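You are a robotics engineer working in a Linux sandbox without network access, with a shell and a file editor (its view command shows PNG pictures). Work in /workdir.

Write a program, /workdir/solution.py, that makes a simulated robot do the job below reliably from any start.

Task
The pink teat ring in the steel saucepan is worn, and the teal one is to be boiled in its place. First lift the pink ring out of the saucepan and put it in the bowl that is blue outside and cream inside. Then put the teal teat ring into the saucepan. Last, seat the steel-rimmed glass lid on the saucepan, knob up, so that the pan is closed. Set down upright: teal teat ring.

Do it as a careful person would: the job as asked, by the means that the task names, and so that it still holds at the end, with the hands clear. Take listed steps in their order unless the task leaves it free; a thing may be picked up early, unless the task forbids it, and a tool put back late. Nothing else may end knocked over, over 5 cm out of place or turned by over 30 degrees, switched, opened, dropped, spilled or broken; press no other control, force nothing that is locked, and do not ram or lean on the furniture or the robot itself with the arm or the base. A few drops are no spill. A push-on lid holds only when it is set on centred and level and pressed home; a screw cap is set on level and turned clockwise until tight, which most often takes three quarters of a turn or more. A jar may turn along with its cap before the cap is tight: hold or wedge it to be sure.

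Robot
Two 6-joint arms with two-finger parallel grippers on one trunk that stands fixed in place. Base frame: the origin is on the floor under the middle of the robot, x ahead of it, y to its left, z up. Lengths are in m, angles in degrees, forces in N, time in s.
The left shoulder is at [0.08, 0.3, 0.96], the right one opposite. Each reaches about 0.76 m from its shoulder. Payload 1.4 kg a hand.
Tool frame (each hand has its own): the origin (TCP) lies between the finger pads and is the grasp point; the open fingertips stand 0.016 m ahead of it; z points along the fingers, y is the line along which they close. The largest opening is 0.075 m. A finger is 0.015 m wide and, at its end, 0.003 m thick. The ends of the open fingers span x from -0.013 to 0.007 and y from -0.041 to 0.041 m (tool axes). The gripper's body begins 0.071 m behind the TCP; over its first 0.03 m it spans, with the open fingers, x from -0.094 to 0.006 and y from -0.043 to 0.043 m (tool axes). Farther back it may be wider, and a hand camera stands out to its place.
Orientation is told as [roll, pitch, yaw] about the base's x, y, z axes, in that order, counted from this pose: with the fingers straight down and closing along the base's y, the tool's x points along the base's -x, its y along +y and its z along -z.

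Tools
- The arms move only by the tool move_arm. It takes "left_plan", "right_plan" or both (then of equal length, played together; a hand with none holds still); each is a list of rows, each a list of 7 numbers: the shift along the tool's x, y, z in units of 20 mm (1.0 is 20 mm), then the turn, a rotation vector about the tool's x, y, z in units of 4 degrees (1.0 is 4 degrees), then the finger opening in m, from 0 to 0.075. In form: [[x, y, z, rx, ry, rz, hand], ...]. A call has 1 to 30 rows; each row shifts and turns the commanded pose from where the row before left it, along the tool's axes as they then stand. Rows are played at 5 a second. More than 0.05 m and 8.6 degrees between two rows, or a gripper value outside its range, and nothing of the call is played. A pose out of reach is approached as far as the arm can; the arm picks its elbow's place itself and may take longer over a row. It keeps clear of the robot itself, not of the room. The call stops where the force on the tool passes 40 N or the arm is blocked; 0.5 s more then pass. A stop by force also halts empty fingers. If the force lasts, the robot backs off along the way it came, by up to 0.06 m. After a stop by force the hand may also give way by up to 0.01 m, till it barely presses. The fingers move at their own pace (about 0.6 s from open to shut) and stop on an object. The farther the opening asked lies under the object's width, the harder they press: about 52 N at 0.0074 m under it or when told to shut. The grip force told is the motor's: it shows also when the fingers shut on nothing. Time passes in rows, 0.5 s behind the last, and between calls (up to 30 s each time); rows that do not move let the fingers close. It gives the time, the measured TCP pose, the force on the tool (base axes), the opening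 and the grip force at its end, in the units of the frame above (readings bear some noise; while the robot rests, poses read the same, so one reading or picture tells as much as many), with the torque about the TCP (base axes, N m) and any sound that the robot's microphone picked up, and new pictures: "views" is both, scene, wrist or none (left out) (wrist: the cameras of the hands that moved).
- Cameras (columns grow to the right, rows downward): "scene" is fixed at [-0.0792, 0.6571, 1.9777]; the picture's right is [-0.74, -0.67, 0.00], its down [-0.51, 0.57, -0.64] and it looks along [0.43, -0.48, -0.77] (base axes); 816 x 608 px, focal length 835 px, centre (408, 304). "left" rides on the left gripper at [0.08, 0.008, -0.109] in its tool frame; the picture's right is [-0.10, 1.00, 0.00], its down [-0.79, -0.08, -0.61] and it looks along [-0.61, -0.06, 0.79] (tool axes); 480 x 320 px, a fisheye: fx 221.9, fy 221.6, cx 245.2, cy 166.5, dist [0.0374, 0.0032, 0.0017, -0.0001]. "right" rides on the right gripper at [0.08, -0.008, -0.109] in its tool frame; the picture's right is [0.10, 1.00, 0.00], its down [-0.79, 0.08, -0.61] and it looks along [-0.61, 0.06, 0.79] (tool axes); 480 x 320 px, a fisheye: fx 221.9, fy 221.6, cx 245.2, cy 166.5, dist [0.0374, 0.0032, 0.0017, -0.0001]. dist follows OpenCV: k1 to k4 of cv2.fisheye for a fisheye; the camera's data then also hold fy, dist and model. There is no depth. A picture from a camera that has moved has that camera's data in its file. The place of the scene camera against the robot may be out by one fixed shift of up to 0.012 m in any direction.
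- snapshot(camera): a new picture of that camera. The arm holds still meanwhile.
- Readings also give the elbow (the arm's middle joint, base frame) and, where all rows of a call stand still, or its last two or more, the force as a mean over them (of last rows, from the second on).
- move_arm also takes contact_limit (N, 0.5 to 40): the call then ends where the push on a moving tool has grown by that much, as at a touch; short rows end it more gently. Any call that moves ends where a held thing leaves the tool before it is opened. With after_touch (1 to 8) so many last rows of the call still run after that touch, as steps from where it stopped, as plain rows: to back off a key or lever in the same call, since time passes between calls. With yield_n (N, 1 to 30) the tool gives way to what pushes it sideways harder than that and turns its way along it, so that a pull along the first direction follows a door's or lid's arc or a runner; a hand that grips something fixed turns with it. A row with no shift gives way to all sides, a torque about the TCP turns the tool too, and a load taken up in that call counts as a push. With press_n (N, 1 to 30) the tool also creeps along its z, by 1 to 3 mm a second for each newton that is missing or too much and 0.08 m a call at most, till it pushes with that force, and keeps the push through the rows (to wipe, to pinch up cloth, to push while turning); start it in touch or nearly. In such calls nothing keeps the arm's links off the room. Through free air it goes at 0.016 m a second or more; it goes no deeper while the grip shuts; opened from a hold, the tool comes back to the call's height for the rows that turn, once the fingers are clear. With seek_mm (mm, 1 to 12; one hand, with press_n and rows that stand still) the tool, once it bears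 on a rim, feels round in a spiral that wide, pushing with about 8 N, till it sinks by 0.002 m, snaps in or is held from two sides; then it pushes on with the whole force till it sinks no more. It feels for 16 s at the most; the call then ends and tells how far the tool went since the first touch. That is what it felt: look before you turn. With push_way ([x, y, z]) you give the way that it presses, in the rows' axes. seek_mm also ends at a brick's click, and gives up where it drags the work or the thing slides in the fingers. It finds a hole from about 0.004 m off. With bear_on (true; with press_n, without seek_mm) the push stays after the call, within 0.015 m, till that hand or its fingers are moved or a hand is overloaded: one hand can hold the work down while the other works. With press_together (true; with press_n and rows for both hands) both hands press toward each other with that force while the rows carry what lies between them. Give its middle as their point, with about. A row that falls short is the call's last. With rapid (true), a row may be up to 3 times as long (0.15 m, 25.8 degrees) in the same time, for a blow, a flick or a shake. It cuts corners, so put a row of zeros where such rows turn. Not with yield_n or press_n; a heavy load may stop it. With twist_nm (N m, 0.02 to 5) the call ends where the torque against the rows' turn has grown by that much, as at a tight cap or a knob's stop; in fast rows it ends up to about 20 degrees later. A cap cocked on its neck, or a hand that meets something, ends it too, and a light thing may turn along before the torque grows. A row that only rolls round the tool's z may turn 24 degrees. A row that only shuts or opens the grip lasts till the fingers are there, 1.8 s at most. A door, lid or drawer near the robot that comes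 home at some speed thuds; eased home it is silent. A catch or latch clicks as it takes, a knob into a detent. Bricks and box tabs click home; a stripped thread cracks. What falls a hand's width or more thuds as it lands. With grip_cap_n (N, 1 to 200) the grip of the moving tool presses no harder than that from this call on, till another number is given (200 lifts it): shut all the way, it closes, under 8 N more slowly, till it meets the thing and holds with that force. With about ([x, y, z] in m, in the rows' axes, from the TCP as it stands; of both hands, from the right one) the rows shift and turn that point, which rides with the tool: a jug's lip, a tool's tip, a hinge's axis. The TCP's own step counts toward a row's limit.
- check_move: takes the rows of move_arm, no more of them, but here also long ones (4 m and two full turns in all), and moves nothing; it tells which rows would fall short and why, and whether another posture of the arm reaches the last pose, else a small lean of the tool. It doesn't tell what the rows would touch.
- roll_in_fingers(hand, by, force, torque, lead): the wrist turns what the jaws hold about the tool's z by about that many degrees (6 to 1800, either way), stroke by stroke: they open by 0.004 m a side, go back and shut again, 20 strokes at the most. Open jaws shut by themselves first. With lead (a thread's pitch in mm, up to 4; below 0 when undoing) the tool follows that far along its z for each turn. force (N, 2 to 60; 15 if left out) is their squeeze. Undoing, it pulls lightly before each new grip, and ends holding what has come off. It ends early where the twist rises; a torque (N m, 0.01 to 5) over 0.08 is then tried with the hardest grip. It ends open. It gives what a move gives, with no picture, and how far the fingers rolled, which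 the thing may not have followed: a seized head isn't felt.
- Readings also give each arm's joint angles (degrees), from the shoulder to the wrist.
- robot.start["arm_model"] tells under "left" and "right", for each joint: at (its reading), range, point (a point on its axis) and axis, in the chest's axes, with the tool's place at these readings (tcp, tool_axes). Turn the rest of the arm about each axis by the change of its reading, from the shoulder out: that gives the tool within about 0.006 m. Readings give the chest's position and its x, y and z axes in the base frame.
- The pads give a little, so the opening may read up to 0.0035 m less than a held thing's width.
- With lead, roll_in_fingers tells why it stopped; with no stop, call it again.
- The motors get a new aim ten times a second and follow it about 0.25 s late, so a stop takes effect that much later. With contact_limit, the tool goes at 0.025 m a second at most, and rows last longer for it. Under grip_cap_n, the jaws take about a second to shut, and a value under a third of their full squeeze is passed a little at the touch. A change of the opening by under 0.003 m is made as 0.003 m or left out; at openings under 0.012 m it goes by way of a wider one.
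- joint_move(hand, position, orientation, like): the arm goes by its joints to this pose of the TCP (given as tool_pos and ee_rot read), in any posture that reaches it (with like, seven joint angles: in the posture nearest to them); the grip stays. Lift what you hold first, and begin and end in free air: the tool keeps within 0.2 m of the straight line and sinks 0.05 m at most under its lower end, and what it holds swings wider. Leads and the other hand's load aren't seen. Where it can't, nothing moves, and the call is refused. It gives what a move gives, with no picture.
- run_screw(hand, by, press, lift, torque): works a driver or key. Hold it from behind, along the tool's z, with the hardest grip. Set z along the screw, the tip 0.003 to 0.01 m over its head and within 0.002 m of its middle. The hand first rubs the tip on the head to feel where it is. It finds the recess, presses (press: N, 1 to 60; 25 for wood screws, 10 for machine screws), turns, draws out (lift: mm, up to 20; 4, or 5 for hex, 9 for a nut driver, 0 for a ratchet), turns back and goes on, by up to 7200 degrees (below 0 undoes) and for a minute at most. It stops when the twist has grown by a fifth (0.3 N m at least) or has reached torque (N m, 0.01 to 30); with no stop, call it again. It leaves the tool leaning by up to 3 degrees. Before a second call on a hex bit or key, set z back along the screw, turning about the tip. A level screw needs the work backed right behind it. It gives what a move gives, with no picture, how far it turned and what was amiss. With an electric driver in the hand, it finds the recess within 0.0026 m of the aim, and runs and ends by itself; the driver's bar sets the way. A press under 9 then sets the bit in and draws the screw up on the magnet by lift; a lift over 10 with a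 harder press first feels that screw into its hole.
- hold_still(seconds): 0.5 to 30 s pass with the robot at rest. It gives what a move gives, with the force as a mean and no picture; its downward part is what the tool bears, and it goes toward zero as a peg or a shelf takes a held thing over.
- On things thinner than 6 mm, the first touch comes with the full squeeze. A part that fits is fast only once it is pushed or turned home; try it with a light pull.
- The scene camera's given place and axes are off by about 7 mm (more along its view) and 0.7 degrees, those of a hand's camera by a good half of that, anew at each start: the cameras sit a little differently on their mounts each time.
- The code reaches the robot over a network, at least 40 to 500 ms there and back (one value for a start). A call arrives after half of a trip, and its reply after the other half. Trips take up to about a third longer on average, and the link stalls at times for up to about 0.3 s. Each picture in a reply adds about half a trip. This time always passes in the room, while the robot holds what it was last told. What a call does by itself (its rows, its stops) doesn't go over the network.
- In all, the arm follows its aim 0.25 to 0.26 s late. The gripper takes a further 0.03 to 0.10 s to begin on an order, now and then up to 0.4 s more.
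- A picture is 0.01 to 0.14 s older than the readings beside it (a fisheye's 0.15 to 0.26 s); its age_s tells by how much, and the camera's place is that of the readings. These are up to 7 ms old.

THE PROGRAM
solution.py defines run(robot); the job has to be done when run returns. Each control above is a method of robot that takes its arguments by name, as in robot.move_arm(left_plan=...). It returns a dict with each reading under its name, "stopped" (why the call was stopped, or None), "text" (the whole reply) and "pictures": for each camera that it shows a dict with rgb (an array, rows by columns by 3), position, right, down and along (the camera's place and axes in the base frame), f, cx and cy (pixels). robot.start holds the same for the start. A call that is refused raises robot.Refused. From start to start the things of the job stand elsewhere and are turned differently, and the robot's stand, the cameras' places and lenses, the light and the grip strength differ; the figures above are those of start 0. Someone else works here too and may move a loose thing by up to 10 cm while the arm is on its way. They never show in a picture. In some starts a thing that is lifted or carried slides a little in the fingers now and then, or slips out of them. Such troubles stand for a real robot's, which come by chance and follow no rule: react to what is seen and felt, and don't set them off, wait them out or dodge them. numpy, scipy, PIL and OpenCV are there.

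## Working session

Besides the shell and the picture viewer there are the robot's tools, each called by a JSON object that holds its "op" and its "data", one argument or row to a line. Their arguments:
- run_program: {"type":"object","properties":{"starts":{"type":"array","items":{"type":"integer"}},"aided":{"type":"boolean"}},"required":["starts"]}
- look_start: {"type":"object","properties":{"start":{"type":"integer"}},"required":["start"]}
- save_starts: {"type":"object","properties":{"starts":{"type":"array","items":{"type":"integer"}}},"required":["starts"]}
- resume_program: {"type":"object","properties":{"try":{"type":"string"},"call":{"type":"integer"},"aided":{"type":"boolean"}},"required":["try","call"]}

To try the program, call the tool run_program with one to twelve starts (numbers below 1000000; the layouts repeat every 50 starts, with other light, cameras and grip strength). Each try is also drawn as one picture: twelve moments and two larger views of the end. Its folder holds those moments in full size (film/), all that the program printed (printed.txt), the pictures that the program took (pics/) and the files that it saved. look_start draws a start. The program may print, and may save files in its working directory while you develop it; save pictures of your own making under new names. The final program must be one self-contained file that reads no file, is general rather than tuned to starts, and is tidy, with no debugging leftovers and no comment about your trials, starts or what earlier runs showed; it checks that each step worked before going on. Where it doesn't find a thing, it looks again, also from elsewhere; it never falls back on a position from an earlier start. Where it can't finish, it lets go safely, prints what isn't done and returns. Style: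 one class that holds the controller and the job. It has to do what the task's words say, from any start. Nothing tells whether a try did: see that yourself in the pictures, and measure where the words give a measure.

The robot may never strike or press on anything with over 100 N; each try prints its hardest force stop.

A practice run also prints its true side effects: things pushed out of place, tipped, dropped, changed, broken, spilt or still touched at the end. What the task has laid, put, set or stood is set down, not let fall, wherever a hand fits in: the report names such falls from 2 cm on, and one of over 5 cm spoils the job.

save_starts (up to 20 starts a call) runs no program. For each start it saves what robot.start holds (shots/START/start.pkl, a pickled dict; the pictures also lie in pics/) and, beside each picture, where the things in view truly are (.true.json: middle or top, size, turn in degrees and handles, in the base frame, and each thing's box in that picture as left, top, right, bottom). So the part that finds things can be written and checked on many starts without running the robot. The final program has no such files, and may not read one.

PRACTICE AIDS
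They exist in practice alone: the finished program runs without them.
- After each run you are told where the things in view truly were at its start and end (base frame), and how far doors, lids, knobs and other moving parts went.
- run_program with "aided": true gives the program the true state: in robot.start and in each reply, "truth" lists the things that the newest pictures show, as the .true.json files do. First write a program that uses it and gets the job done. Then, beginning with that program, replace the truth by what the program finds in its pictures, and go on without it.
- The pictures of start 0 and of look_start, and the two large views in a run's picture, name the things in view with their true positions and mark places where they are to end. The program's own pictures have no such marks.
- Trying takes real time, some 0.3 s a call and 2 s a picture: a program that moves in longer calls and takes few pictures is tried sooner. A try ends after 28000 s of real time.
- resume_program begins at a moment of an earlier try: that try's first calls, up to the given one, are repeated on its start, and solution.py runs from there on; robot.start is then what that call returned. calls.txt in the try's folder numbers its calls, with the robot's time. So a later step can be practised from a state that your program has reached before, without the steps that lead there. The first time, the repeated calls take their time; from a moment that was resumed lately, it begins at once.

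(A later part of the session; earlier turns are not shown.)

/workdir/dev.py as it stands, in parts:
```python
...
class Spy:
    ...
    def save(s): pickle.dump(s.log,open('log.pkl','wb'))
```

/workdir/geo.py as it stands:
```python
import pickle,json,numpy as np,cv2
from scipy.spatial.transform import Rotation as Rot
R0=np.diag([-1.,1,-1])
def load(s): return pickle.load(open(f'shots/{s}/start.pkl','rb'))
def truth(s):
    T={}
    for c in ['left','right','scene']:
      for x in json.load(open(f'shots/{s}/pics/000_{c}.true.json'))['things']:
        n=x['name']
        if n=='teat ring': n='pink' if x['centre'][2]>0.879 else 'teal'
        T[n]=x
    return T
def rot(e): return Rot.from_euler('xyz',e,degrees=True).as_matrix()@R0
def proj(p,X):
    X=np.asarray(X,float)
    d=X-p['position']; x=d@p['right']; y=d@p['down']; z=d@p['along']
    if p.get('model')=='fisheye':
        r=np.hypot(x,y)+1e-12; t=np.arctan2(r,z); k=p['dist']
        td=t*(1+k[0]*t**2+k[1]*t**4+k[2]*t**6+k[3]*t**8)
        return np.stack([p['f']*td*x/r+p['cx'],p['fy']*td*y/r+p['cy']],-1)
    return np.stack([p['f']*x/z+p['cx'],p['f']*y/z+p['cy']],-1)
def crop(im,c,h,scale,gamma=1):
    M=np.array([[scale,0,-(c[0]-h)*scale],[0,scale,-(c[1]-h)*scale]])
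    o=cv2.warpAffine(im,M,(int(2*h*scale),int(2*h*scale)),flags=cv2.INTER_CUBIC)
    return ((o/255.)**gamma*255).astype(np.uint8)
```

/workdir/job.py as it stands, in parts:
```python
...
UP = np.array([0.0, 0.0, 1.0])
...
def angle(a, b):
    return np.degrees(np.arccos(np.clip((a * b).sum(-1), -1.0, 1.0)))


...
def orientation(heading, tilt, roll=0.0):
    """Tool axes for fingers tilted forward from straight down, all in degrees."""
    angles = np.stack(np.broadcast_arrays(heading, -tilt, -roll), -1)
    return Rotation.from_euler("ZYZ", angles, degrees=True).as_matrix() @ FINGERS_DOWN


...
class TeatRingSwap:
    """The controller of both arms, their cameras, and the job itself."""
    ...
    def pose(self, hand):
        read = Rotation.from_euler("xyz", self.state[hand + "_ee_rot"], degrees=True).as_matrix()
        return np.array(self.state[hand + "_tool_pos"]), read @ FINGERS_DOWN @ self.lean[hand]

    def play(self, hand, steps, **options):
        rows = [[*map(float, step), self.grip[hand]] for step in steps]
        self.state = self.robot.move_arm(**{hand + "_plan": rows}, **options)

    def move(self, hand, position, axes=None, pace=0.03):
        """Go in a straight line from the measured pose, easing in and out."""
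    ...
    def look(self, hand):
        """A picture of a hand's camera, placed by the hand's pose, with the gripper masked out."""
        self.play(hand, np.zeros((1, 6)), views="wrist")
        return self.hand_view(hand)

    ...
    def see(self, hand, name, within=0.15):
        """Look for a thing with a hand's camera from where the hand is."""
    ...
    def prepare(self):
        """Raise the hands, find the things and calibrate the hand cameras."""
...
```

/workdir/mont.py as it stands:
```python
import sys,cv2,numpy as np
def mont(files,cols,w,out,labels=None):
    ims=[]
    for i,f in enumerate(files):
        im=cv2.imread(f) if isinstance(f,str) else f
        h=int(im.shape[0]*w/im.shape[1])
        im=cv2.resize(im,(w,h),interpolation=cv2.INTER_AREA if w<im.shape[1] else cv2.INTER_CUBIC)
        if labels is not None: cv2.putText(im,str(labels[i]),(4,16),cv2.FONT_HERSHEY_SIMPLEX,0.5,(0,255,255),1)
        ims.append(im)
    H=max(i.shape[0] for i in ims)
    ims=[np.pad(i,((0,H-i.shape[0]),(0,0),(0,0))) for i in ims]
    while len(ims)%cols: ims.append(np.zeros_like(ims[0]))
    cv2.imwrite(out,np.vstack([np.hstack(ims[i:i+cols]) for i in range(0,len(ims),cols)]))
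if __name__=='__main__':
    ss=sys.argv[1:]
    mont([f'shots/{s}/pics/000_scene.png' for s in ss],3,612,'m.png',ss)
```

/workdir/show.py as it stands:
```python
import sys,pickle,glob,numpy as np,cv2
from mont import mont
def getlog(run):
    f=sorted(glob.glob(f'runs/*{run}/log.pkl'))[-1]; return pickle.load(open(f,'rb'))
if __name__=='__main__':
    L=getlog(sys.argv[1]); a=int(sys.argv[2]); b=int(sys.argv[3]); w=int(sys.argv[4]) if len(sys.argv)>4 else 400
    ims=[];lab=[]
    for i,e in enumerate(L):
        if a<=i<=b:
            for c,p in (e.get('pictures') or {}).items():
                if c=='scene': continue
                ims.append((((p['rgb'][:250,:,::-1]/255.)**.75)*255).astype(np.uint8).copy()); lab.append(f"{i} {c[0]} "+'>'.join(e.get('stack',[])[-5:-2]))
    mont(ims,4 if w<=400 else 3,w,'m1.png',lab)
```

View /workdir/m1.png

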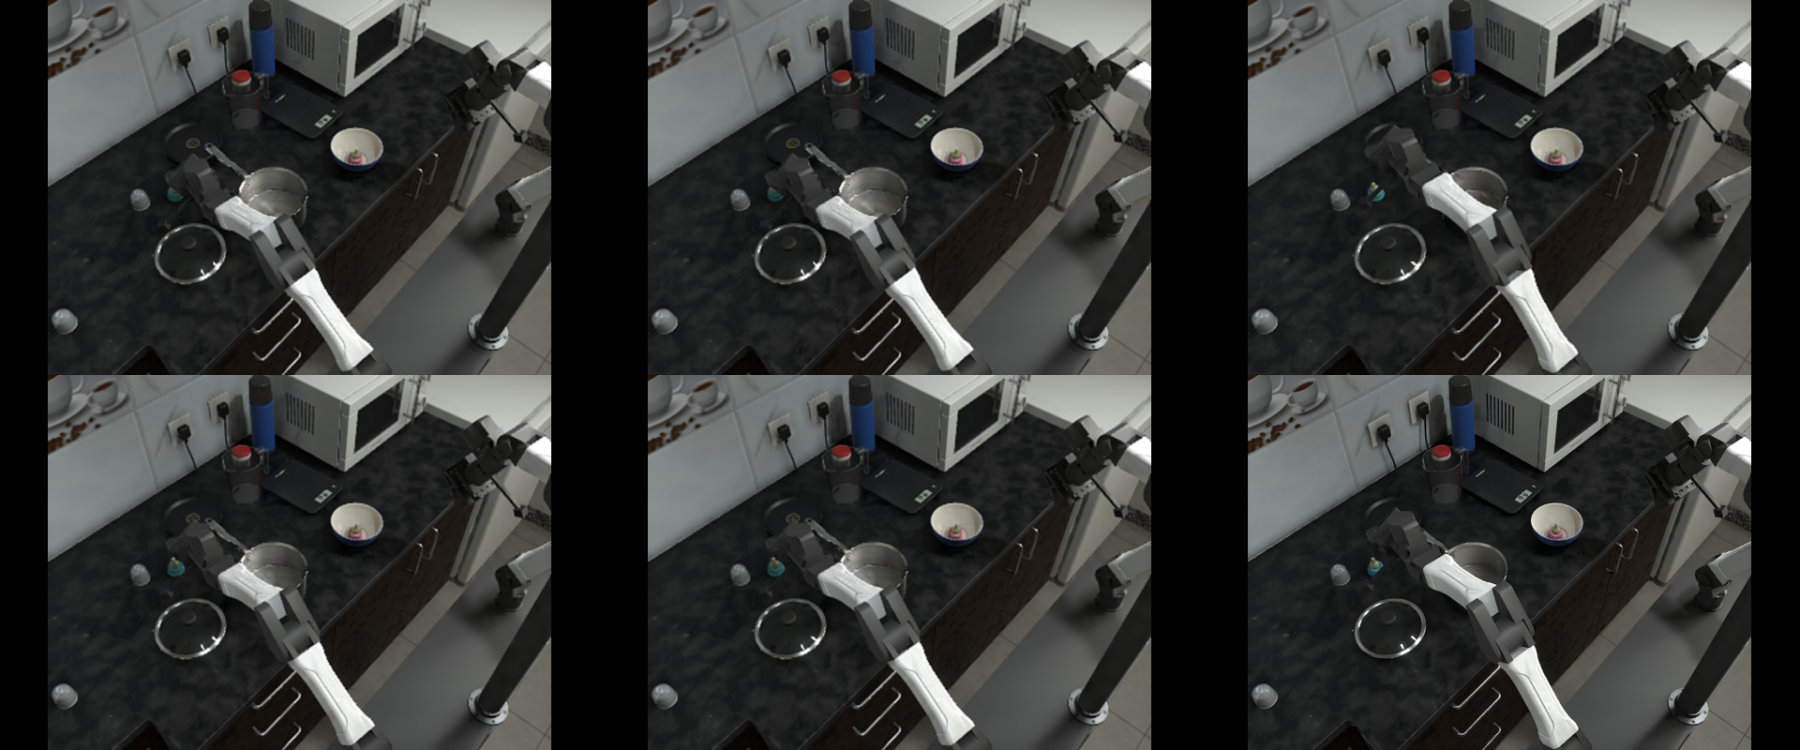

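```bash
cd /workdir && cp solution.py wrapper.py && cat > solution.py <<'E'
import sys; sys.path.insert(0,'/workdir')
import importlib,job,dev; importlib.reload(job); importlib.reload(dev)
from job import *
import contextlib,traceback
def exp(J):
    J.prepare()
    h='left'
    for tilt,roll in ((45,0),(62,0),(70,0),(78,0),(70,30),(70,-30)):
        axes=orientation(0,tilt,roll)
        J.move(h,np.array([0.47,0.32,1.0]),axes)
        J.move(h,np.array([0.49,0.32,0.97]),axes)
        ok=J.see(h,'lid'); ok=J.see(h,'lid')
        g=J.place['lid'][2]
        print('tilt',tilt,roll,ok,J.dbg,'ground',g, 'lean',np.round(np.degrees(Rotation.from_matrix(J.lean[h]).as_rotvec()),1))
        J.move(h,np.array([0.49,0.32,g+0.085]),axes,pace=0.01)
        p,a=J.pose(h)
        read=a@J.lean[h].T
        for k in range(14):
            J.play(h,[np.r_[read.T@[0,0,-0.003]/0.02,0,0,0]]*2)
            p,a=J.pose(h); cam=p+a@J.mount[h][0]
            print('  tcp %.4f cam %.4f tilt %.1f'%(p[2]-g,cam[2]-g,angle(a[:,2],-UP)),J.state[h+'_force'],J.state[h+'_wrist_torque'],J.state['stopped'])
            if J.state[h+'_force'][2]>14 or J.state['stopped']: break
        J.look(h)
        J.move(h,np.array([0.47,0.32,1.0]),axes)
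def run(robot):
    r=dev.Spy(robot); J=r.job=TeatRingSwap(r)
    with open('out.txt','w') as f, contextlib.redirect_stdout(f):
        try: exp(J)
        except Exception: print(traceback.format_exc())
        finally: r.save()
E
```

```text
(no output)
```

{"op": "run_program", "data": {
  "starts": [0],
  "aided": true
}}

```text
start 0: the program ran to its end; ended at 161 s after 125 calls; force stops 0; side effects: none; picture: runs/011_start0/film.png
truly, at the start (base frame, m): teat ring middle [0.55, 0.08, 0.881], turned -90.0 degrees; cereal bowl middle [0.507, -0.217, 0.884], turned 0.0 degrees; teat ring middle [0.802, 0.216, 0.876], turned -11.0 degrees; saucepan middle [0.633, 0.08, 0.899], turned 0.0 degrees; saucepan lid middle [0.62, 0.315, 0.879], turned -136.0 degrees; top drawer middle [0.599, 0.247, 0.706], slid to 0.0 (shut 0.0, open 0.38); kitchen scale tare button middle [0.682, -0.329, 0.869], slid to -0.0 (shut 0.0, open 0.002); teat cover middle [0.687, 0.633, 0.875], turned -90.0 degrees; pan cupboard left door middle [0.419, -0.236, 0.454], turned to 0.0 degrees (shut 0.0, open 100.0)
truly, at the end (base frame, m): teat ring middle [0.55, 0.08, 0.881], turned -90.0 degrees; cereal bowl middle [0.507, -0.217, 0.884], turned 0.0 degrees; teat ring middle [0.802, 0.216, 0.876], turned -11.0 degrees; saucepan middle [0.633, 0.08, 0.899], turned 0.0 degrees; saucepan lid middle [0.62, 0.315, 0.879], turned -136.0 degrees; top drawer middle [0.599, 0.247, 0.706], slid to 0.0 (shut 0.0, open 0.38); spare teat cover middle [0.85, 0.3, 0.875], turned -90.0 degrees; teat cover middle [0.687, 0.633, 0.875], turned -90.0 degrees
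truly, parts that move: top drawer slides from 0 (shut) to 380 (open) mm: 0 at the start, 0 to 0 on the way, 0 at the end; kitchen scale tare button slides from 0 (shut) to 2 (open) mm: -0 at the start, -0 to -0 on the way, -0 at the end; pan cupboard left door turns from 0 (shut) to 100 (open) degrees: 0 at the start, 0 to 0 on the way, 0 at the end; middle drawer slides from 0 (shut) to 380 (open) mm: 0 at the start, 0 to 0 on the way, 0 at the end
```

```bash
cd /workdir && cat runs/011_start0/out.txt
```

```text
tilt 45 0 True 0.725 ground 0.857307974598135 lean [-0.9  2.1  0.9]
  tcp 0.0846 cam 0.1036 tilt 45.9 [1.2, 0.9, 3.1] [-0.02, 0.06, 0.0] None
  tcp 0.0794 cam 0.0984 tilt 45.9 [-0.1, 0.7, 3.2] [0.01, 0.14, -0.02] None
  tcp 0.0737 cam 0.0927 tilt 45.9 [0.4, 0.4, 2.0] [0.02, 0.07, 0.01] None
  tcp 0.0678 cam 0.0870 tilt 45.8 [-0.4, 0.3, 1.1] [0.01, 0.1, -0.01] None
  tcp 0.0617 cam 0.0807 tilt 45.9 [0.6, 0.8, 1.7] [0.04, 0.06, -0.01] None
  tcp 0.0555 cam 0.0745 tilt 45.9 [0.3, 0.1, 3.2] [0.02, 0.11, 0.0] None
  tcp 0.0493 cam 0.0683 tilt 45.9 [-0.3, -0.1, 2.7] [0.06, 0.07, -0.02] None
  tcp 0.0431 cam 0.0621 tilt 45.9 [3.4, 1.0, 1.2] [0.03, 0.02, -0.04] None
  tcp 0.0380 cam 0.0570 tilt 45.9 [0.4, 0.0, 1.5] [-0.01, 0.05, -0.04] None
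  tcp 0.0313 cam 0.0503 tilt 45.9 [-1.7, 0.1, 1.9] [0.03, 0.1, -0.03] None
  tcp 0.0257 cam 0.0447 tilt 45.9 [-0.3, 0.8, 1.5] [0.05, 0.05, -0.03] None
  tcp 0.0198 cam 0.0390 tilt 45.8 [0.5, 0.3, 2.0] [0.03, 0.07, -0.02] None
  tcp 0.0162 cam 0.0345 tilt 46.2 [0.0, 0.5, 5.7] [-0.12, 0.15, -0.04] None
  tcp 0.0156 cam 0.0335 tilt 46.4 [-3.3, 1.3, 9.0] [-0.25, 0.21, -0.25] None
tilt 62 0 True 0.5625 ground 0.8598518855547895 lean [-1.   2.3  1. ]
  tcp 0.0788 cam 0.0611 tilt 62.3 [-0.1, -0.3, 2.8] [0.03, 0.1, -0.04] None
  tcp 0.0729 cam 0.0552 tilt 62.3 [0.6, -0.4, 3.0] [-0.01, 0.1, 0.01] None
  tcp 0.0670 cam 0.0493 tilt 62.3 [0.3, -1.4, 2.9] [0.04, 0.05, 0.04] None
  tcp 0.0601 cam 0.0426 tilt 62.2 [-0.1, -0.1, 3.1] [0.03, 0.09, -0.02] None
  tcp 0.0546 cam 0.0369 tilt 62.3 [0.3, -1.1, 2.5] [0.02, 0.06, 0.04] None
  tcp 0.0484 cam 0.0307 tilt 62.3 [0.4, 0.6, 3.3] [0.0, 0.11, -0.01] None
  tcp 0.0426 cam 0.0249 tilt 62.3 [-0.9, -1.1, 2.8] [0.06, 0.1, 0.02] None
  tcp 0.0357 cam 0.0180 tilt 62.3 [1.2, -1.1, 2.3] [0.01, 0.07, 0.03] None
  tcp 0.0294 cam 0.0119 tilt 62.2 [0.6, 0.2, 3.0] [0.02, 0.12, 0.02] None
  tcp 0.0239 cam 0.0064 tilt 62.2 [0.2, -1.0, 1.6] [-0.02, 0.07, 0.05] None
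  tcp 0.0183 cam 0.0006 tilt 62.3 [-1.1, -1.0, 3.0] [-0.01, 0.1, 0.03] None
  tcp 0.0127 cam -0.0055 tilt 62.5 [-4.7, -0.9, 5.2] [0.08, 0.14, 0.09] None
  tcp 0.0124 cam -0.0075 tilt 63.3 [-1.8, -0.2, 4.4] [0.09, 0.14, 0.06] None
  tcp 0.0116 cam -0.0109 tilt 64.5 [-7.8, -2.0, 9.3] [0.14, 0.09, 0.21] None
tilt 70 0 True 0.5652173913043478 ground 0.8621490632533645 lean [-0.9  1.5  0.9]
  tcp 0.0774 cam 0.0429 tilt 70.0 [-0.2, 0.3, 1.9] [0.0, 0.07, -0.04] None
  tcp 0.0714 cam 0.0369 tilt 70.0 [-1.0, 0.1, 2.4] [-0.01, 0.13, -0.01] None
  tcp 0.0660 cam 0.0315 tilt 70.0 [-0.5, 0.2, 2.4] [0.01, 0.09, -0.04] None
  tcp 0.0600 cam 0.0255 tilt 70.0 [-0.3, 0.6, 2.4] [0.03, 0.1, -0.06] None
  tcp 0.0541 cam 0.0196 tilt 70.0 [-0.6, 0.2, 1.8] [0.04, 0.07, 0.0] None
  tcp 0.0478 cam 0.0133 tilt 70.0 [-3.1, 0.4, 3.7] [-0.01, 0.13, 0.0] None
  tcp 0.0422 cam 0.0074 tilt 70.1 [-2.3, 0.8, 2.9] [0.01, 0.12, -0.05] None
  tcp 0.0358 cam 0.0013 tilt 70.0 [0.2, 0.7, 2.4] [0.03, 0.07, 0.02] None
  tcp 0.0300 cam -0.0045 tilt 70.0 [-1.0, 1.4, 3.8] [0.0, 0.14, -0.04] None
  tcp 0.0246 cam -0.0102 tilt 70.1 [0.7, 0.5, 3.8] [0.01, 0.15, -0.03] None
  tcp 0.0182 cam -0.0163 tilt 70.0 [-2.4, 0.3, 4.0] [0.04, 0.13, -0.02] None
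  tcp 0.0119 cam -0.0226 tilt 70.0 [0.3, -0.3, 3.3] [0.05, 0.08, 0.02] None
  tcp 0.0095 cam -0.0263 tilt 70.6 [-0.2, -0.4, 3.3] [-0.02, 0.09, -0.01] None
  tcp 0.0088 cam -0.0293 tilt 71.7 [-3.0, -0.7, 5.9] [0.05, 0.08, 0.1] None
tilt 78 0 True 0.5812807881773399 ground 0.8631886135807934 lean [-0.9  1.1  0.7]
  tcp 0.0804 cam 0.0291 tilt 78.0 [0.1, 1.1, 2.9] [-0.02, 0.1, -0.02] None
  tcp 0.0744 cam 0.0231 tilt 78.0 [-0.6, 0.7, 2.4] [0.01, 0.06, -0.01] None
  tcp 0.0691 cam 0.0178 tilt 78.0 [0.3, 0.8, 2.5] [-0.02, 0.09, -0.06] None
  tcp 0.0633 cam 0.0118 tilt 78.1 [-0.2, 1.5, 2.8] [-0.07, 0.1, -0.03] None
  tcp 0.0620 cam 0.0095 tilt 78.6 [-6.2, 0.0, 6.8] [0.06, 1.41, -0.09] None
  tcp 0.0619 cam 0.0088 tilt 78.9 [-12.2, 0.7, 18.7] [0.03, 3.3, -0.13] None
tilt 70 30 True 0.5891089108910891 ground 0.8604994733299727 lean [-0.1  2.4  0.5]
  tcp 0.0792 cam 0.0583 tilt 70.2 [0.2, 0.0, 3.0] [-0.02, 0.15, 0.01] None
  tcp 0.0728 cam 0.0520 tilt 70.1 [-0.5, -0.2, 1.7] [-0.04, 0.12, -0.01] None
  tcp 0.0669 cam 0.0458 tilt 70.2 [0.0, -1.3, 2.2] [-0.05, 0.08, 0.01] None
  tcp 0.0609 cam 0.0400 tilt 70.2 [0.6, 0.4, 2.2] [-0.01, 0.11, 0.01] None
  tcp 0.0549 cam 0.0339 tilt 70.2 [-1.9, -0.1, 3.8] [-0.06, 0.12, -0.01] None
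  tcp 0.0484 cam 0.0275 tilt 70.2 [0.3, 0.1, 3.0] [-0.01, 0.1, -0.02] None
  tcp 0.0429 cam 0.0219 tilt 70.2 [-1.6, 0.1, 4.1] [-0.05, 0.11, -0.01] None
  tcp 0.0365 cam 0.0157 tilt 70.1 [-1.6, -0.2, 3.6] [-0.04, 0.1, -0.02] None
  tcp 0.0299 cam 0.0090 tilt 70.2 [-0.5, -0.5, 3.2] [-0.05, 0.14, 0.0] None
  tcp 0.0287 cam 0.0067 tilt 70.7 [-6.3, -0.6, 9.2] [0.0, 0.82, 0.29] None
  tcp 0.0282 cam 0.0047 tilt 71.5 [-9.8, -0.8, 11.9] [-0.08, 1.02, 0.07] None
  tcp 0.0278 cam 0.0030 tilt 72.5 [-13.8, -2.5, 16.6] [0.03, 1.58, 0.35] None
tilt 70 -30 True 0.5431472081218274 ground 0.8623467547349681 lean [-0.2  1.8  1.6]
  tcp 0.0789 cam 0.0494 tilt 69.9 [0.1, 1.1, 2.0] [0.02, 0.03, -0.02] None
  tcp 0.0720 cam 0.0425 tilt 69.9 [-0.3, -0.2, 2.6] [0.03, 0.09, -0.03] None
  tcp 0.0668 cam 0.0373 tilt 69.9 [-0.5, -0.1, 2.7] [0.04, 0.08, -0.05] None
  tcp 0.0608 cam 0.0313 tilt 69.9 [-0.3, 0.1, 1.3] [0.02, 0.05, 0.05] None
  tcp 0.0543 cam 0.0247 tilt 69.9 [-0.4, 0.0, 3.8] [0.0, 0.09, -0.04] None
  tcp 0.0496 cam 0.0202 tilt 69.8 [-0.7, 0.8, 3.3] [0.02, 0.08, -0.03] None
  tcp 0.0433 cam 0.0139 tilt 69.8 [1.5, 0.9, 0.7] [-0.01, 0.14, -0.04] None
  tcp 0.0372 cam 0.0076 tilt 69.9 [-0.5, 0.0, 3.1] [0.05, 0.09, 0.01] None
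  tcp 0.0306 cam 0.0010 tilt 69.9 [-0.6, -0.1, 2.1] [0.02, 0.13, 0.0] None
  tcp 0.0279 cam -0.0023 tilt 70.2 [-2.3, -0.5, 5.7] [0.02, 0.43, -0.05] None
  tcp 0.0270 cam -0.0050 tilt 71.0 [-7.8, -0.5, 11.5] [0.1, 0.9, 0.08] None
  tcp 0.0267 cam -0.0074 tilt 72.0 [-11.1, 0.6, 16.6] [0.02, 1.59, -0.2] None
```

```bash
cd /workdir && python - <<'E'
s=open('solution.py').read()
s=s.replace("((45,0),(62,0),(70,0),(78,0),(70,30),(70,-30))","((55,0),(62,0),(70,0),(78,0),(70,20),(70,-20))")
s=s.replace("[0.47,0.32,1.0]","[0.56,0.47,1.03]").replace("[0.49,0.32,0.97]","[0.58,0.47,1.0]").replace("[0.49,0.32,g+0.085]","[0.60,0.48,g+0.085]").replace("orientation(0,tilt,roll)","orientation(10,tilt,roll)")
s=s.replace("print('  tcp","if J.state[h+'_force'][2]>4.5: print('  tcp")
open('solution.py','w').write(s)
E
```

```text
(no output)
```

{"op": "run_program", "data": {
  "starts": [0],
  "aided": true
}}

```text
start 0: the program ran to its end; ended at 149 s after 112 calls; force stops 0; side effects: none; picture: runs/012_start0/film.png
truly, at the start (base frame, m): teat ring middle [0.55, 0.08, 0.881], turned -90.0 degrees; cereal bowl middle [0.507, -0.217, 0.884], turned 0.0 degrees; teat ring middle [0.802, 0.216, 0.876], turned -11.0 degrees; saucepan middle [0.633, 0.08, 0.899], turned 0.0 degrees; saucepan lid middle [0.62, 0.315, 0.879], turned -136.0 degrees; top drawer middle [0.599, 0.247, 0.706], slid to 0.0 (shut 0.0, open 0.38); kitchen scale tare button middle [0.682, -0.329, 0.869], slid to -0.0 (shut 0.0, open 0.002); teat cover middle [0.687, 0.633, 0.875], turned -90.0 degrees; pan cupboard left door middle [0.419, -0.236, 0.454], turned to 0.0 degrees (shut 0.0, open 100.0)
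truly, at the end (base frame, m): teat ring middle [0.55, 0.08, 0.881], turned -90.0 degrees; cereal bowl middle [0.507, -0.217, 0.884], turned 0.0 degrees; teat ring middle [0.802, 0.216, 0.876], turned -11.0 degrees; saucepan middle [0.633, 0.08, 0.899], turned 0.0 degrees; saucepan lid middle [0.62, 0.315, 0.879], turned -136.0 degrees; teat cover middle [0.687, 0.633, 0.875], turned -90.0 degrees; spare teat cover middle [0.85, 0.3, 0.875], turned -90.0 degrees; top drawer middle [0.599, 0.247, 0.706], slid to 0.0 (shut 0.0, open 0.38); kettle middle [0.818, 0.699, 0.953], turned -73.0 degrees; kettle lid middle [0.81, 0.726, 1.049], turned to -0.0 degrees (shut 0.0, open 85.0)
truly, parts that move: top drawer slides from 0 (shut) to 380 (open) mm: 0 at the start, 0 to 0 on the way, 0 at the end; kitchen scale tare button slides from 0 (shut) to 2 (open) mm: -0 at the start, -0 to -0 on the way, -0 at the end; pan cupboard left door turns from 0 (shut) to 100 (open) degrees: 0 at the start, 0 to 0 on the way, 0 at the end; kettle lid turns from 0 (shut) to 85 (open) degrees: -0 at the start, -0 to -0 on the way, -0 at the end; narrow cupboard door turns from 0 (shut) to 88 (open) degrees: 0 at the start, 0 to 0 on the way, 0 at the end
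```

```bash
cd /workdir && cat runs/012_start0/out.txt
```

```text
tilt 55 0 True 0.7377049180327869 ground 0.8603358373860299 lean [-0.6  2.4  0.9]
tilt 62 0 True 0.5833333333333334 ground 0.8605156679798006 lean [-0.2  5.1 -0.1]
  tcp 0.0397 cam 0.0223 tilt 62.2 [-1.4, -0.3, 5.0] [-0.18, 0.82, -0.08] None
  tcp 0.0393 cam 0.0219 tilt 62.2 [-1.0, 0.0, 8.4] [-0.33, 1.67, -0.05] None
  tcp 0.0390 cam 0.0213 tilt 62.3 [-3.4, -0.9, 12.5] [-0.48, 2.28, -0.03] None
  tcp 0.0387 cam 0.0210 tilt 62.3 [-4.5, -0.2, 14.4] [-0.53, 2.73, 0.03] None
tilt 70 0 False 0.5 ground 0.8605156679798006 lean [-0.2  5.1 -0.1]
  tcp 0.0626 cam 0.0268 tilt 70.6 [-1.1, 0.3, 6.0] [-0.19, 0.87, -0.12] None
  tcp 0.0625 cam 0.0265 tilt 70.7 [-4.7, -0.3, 9.0] [-0.24, 1.26, -0.05] None
  tcp 0.0631 cam 0.0261 tilt 71.2 [-5.1, -1.8, 11.0] [-0.45, 2.29, -0.06] None
  tcp 0.0641 cam 0.0260 tilt 71.7 [-6.4, -0.3, 15.0] [-0.55, 2.72, -0.05] None
tilt 78 0 False 0.5 ground 0.8605156679798006 lean [-0.2  5.1 -0.1]
  tcp 0.0841 cam 0.0308 tilt 79.0 [-6.2, -1.9, 5.8] [-0.15, 0.8, -0.08] None
  tcp 0.0853 cam 0.0304 tilt 79.8 [-5.8, -2.3, 8.6] [-0.22, 1.23, 0.11] None
  tcp 0.0879 cam 0.0308 tilt 80.9 [-7.2, -2.5, 11.6] [-0.36, 1.8, 0.03] None
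  tcp 0.0899 cam 0.0307 tilt 81.9 [-8.2, -1.9, 11.9] [-0.35, 1.83, 0.03] None
  tcp 0.0917 cam 0.0304 tilt 83.0 [-11.0, -3.2, 15.5] [-0.46, 2.54, 0.15] None
tilt 70 20 True 0.6470588235294118 ground 0.8575105290634348 lean [-1.   3.3  0.5]
  tcp 0.0563 cam 0.0256 tilt 71.8 [-3.2, -1.3, 8.3] [-0.11, 1.01, 0.15] None
  tcp 0.0577 cam 0.0257 tilt 72.5 [-2.8, -2.0, 8.3] [-0.11, 1.13, 0.24] None
  tcp 0.0582 cam 0.0251 tilt 73.1 [-9.7, -4.6, 12.5] [-0.22, 2.14, 0.59] None
  tcp 0.0596 cam 0.0253 tilt 73.8 [-7.5, -3.5, 14.8] [-0.28, 2.51, 0.71] None
tilt 70 -20 False 0.5 ground 0.8575105290634348 lean [-1.   3.3  0.5]
  tcp 0.0619 cam 0.0247 tilt 71.8 [-2.1, -0.3, 8.4] [-0.24, 1.39, -0.09] None
  tcp 0.0624 cam 0.0243 tilt 72.2 [-5.4, -1.5, 10.3] [-0.39, 1.71, -0.21] None
  tcp 0.0625 cam 0.0238 tilt 72.5 [-5.9, 0.5, 16.0] [-0.53, 2.46, -0.28] None
```

```bash
cd /workdir && cp wrapper.py solution.py && python - <<'E'
from show import *
ims=[];lab=[]
for run,idx in (('010_start40',[14,15]),('010_start0',[14,18,20,22]),('010_start37',[14,18]),('010_start0',[43,47,49]),('010_start44',[60])):
    L=getlog(run)
    for i in idx:
        while not L[i].get('pictures'): i+=1
        p=list(L[i]['pictures'].values())[0]
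        ims.append((((p['rgb'][:250,:,::-1]/255.)**.75)*255).astype(np.uint8).copy()); lab.append(f'{run} {i}')
mont(ims,4,480,'m1.png',lab)
E
```

```text
(no output)
```

View /workdir/m1.png

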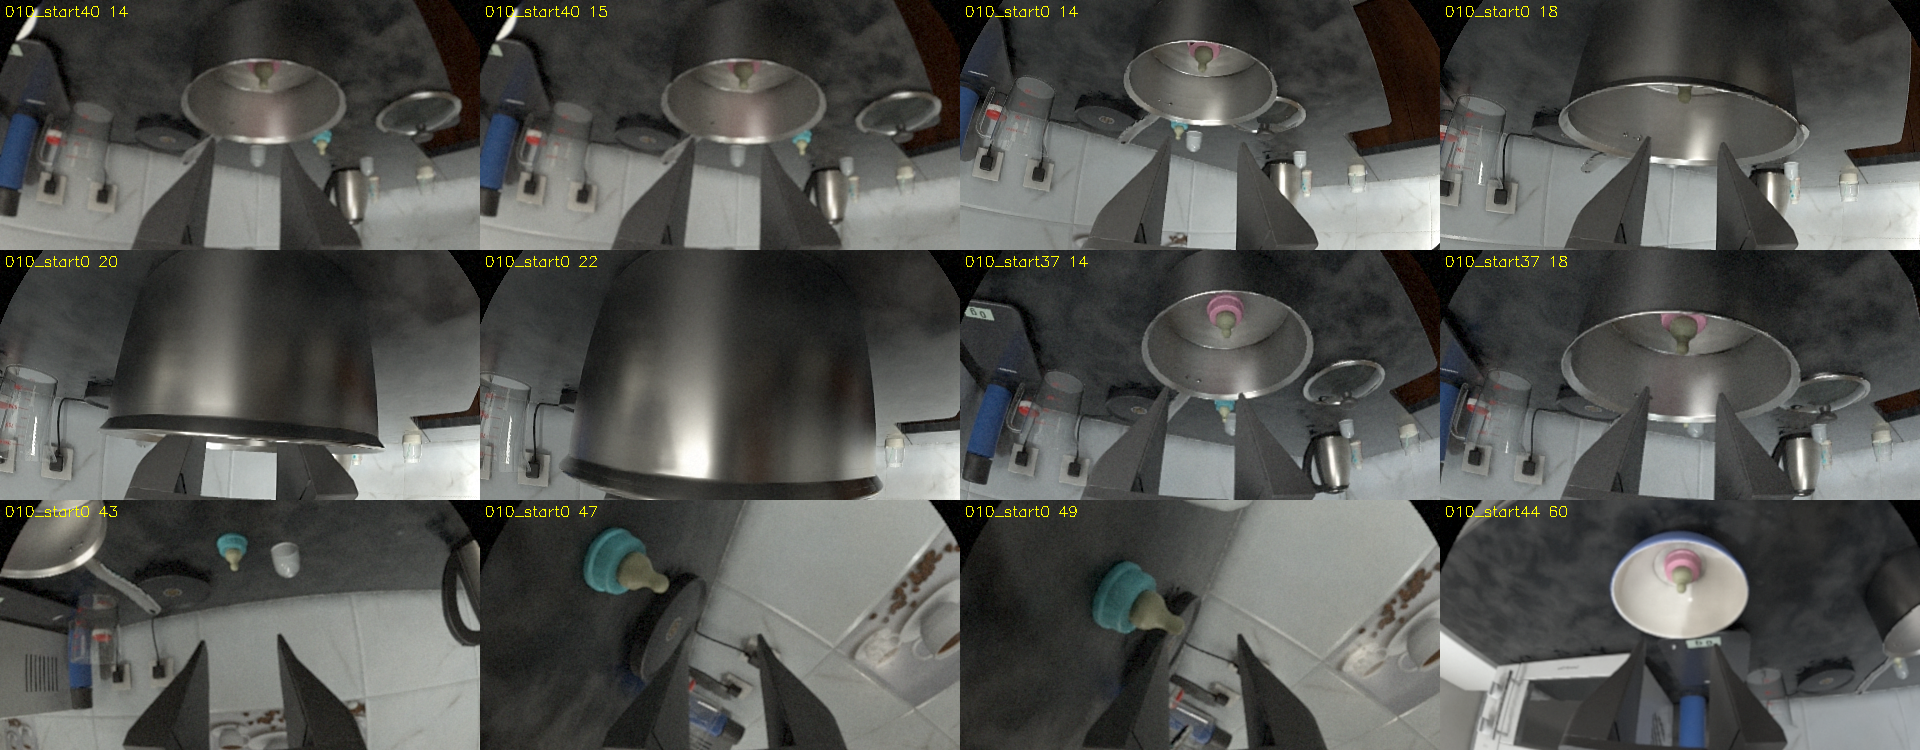

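```bash
cd /workdir && python - <<'E'
import geo,numpy as np
for s in range(50):
    T=geo.truth(s)
    if 'teal' not in T: print(s,'no teal'); continue
    t=np.array(T['teal']['centre']); o=t[:2]-[.06,.3]; r=np.linalg.norm(o); o/=r; n=np.array([-o[1],o[0]])
    out=[]
    for k,x in T.items():
        c=x.get('centre') or x.get('top')
        if k in('teal','pink') or c is None or c[2]<0.85: continue
        d=np.array(c[:2])-t[:2]
        if -0.3<d@o<0.1 and abs(d@n)<0.17: out.append('%s(%d,%d)'%(k.replace('saucepan','sp').replace('spare teat ','s'),d@o*100,d@n*100))
    print(s,'r%.3f'%r,*out)
print({k:x.get('size') for k,x in geo.truth(0).items()})
E
```

```text
0 r0.747 sp(-15,-15) sp lid(-19,7)
1 r0.617 sp lid(-19,1)
2 r0.638 sp lid(-17,1)
3 r0.648 sp(-10,-15) sp lid(-26,8)
4 r0.640 sp lid(-23,9)
5 r0.660 sp lid(-17,10)
6 r0.640 sp lid(-22,10) scover(9,-3)
7 r0.674 sp lid(-24,0)
8 r0.682 sp(-9,-16) sp lid(-24,7) scover(5,10)
9 r0.680 sp lid(-17,13) scover(5,5)
10 r0.579 sp lid(-23,4)
11 r0.624 sp lid(-22,0)
12 r0.656 sp lid(-28,1)
13 r0.725 sp lid(-24,9)
14 r0.559 sp(0,-15) sp lid(-18,13)
15 r0.544 sp(5,-13) sp lid(-18,11)
16 r0.653 sp(-6,-15) sp lid(-16,13) scover(8,11)
17 r0.724 sp(-9,-16) sp lid(-15,12)
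18 r0.536 sp lid(-4,16)
19 r0.667
20 r0.625 sp lid(-23,6)
21 r0.687 sp lid(-26,5)
22 r0.686
23 r0.656 sp lid(-29,1)
24 r0.722 sp lid(-24,12)
25 r0.669
26 r0.608 sp lid(-25,0)
27 r0.652 sp lid(-27,10)
28 r0.673 sp lid(-24,11) scover(6,1)
29 r0.656
30 r0.644 sp lid(-27,0)
31 r0.599 sp lid(-19,6)
32 r0.729
33 r0.618 sp lid(-17,1)
34 r0.710 sp(-9,-15) sp lid(-23,10)
35 r0.673 sp lid(-26,5) scover(7,0)
36 r0.635 sp lid(-15,4)
37 r0.741 sp lid(-24,10)
38 r0.732 sp(-13,-15)
39 r0.659 sp(-9,-15) sp lid(-15,15) scover(7,10)
40 r0.655 sp lid(-21,5)
41 r0.707 sp(-14,-16) scover(2,8)
42 r0.643 sp lid(-18,4)
43 r0.659 sp lid(-23,13)
44 r0.689 sp(-9,-16) sp lid(-22,3) scover(5,10)
45 r0.565 sp lid(-19,11)
46 r0.627 sp lid(-23,4)
47 r0.708 sp lid(-17,11)
48 r0.637 sp lid(-17,2)
49 r0.586 sp lid(-18,6)
{'pink': [0.046, 0.046, 0.052], 'cereal bowl': [0.15, 0.148, 0.068], 'teal': [0.046, 0.046, 0.052], 'saucepan': [0.344, 0.178, 0.097], 'saucepan lid': [0.18, 0.18, 0.058], 'top drawer': None, 'kitchen scale tare button': None, 'teat cover': [0.047, 0.047, 0.051], 'pan cupboard left door': None}
```

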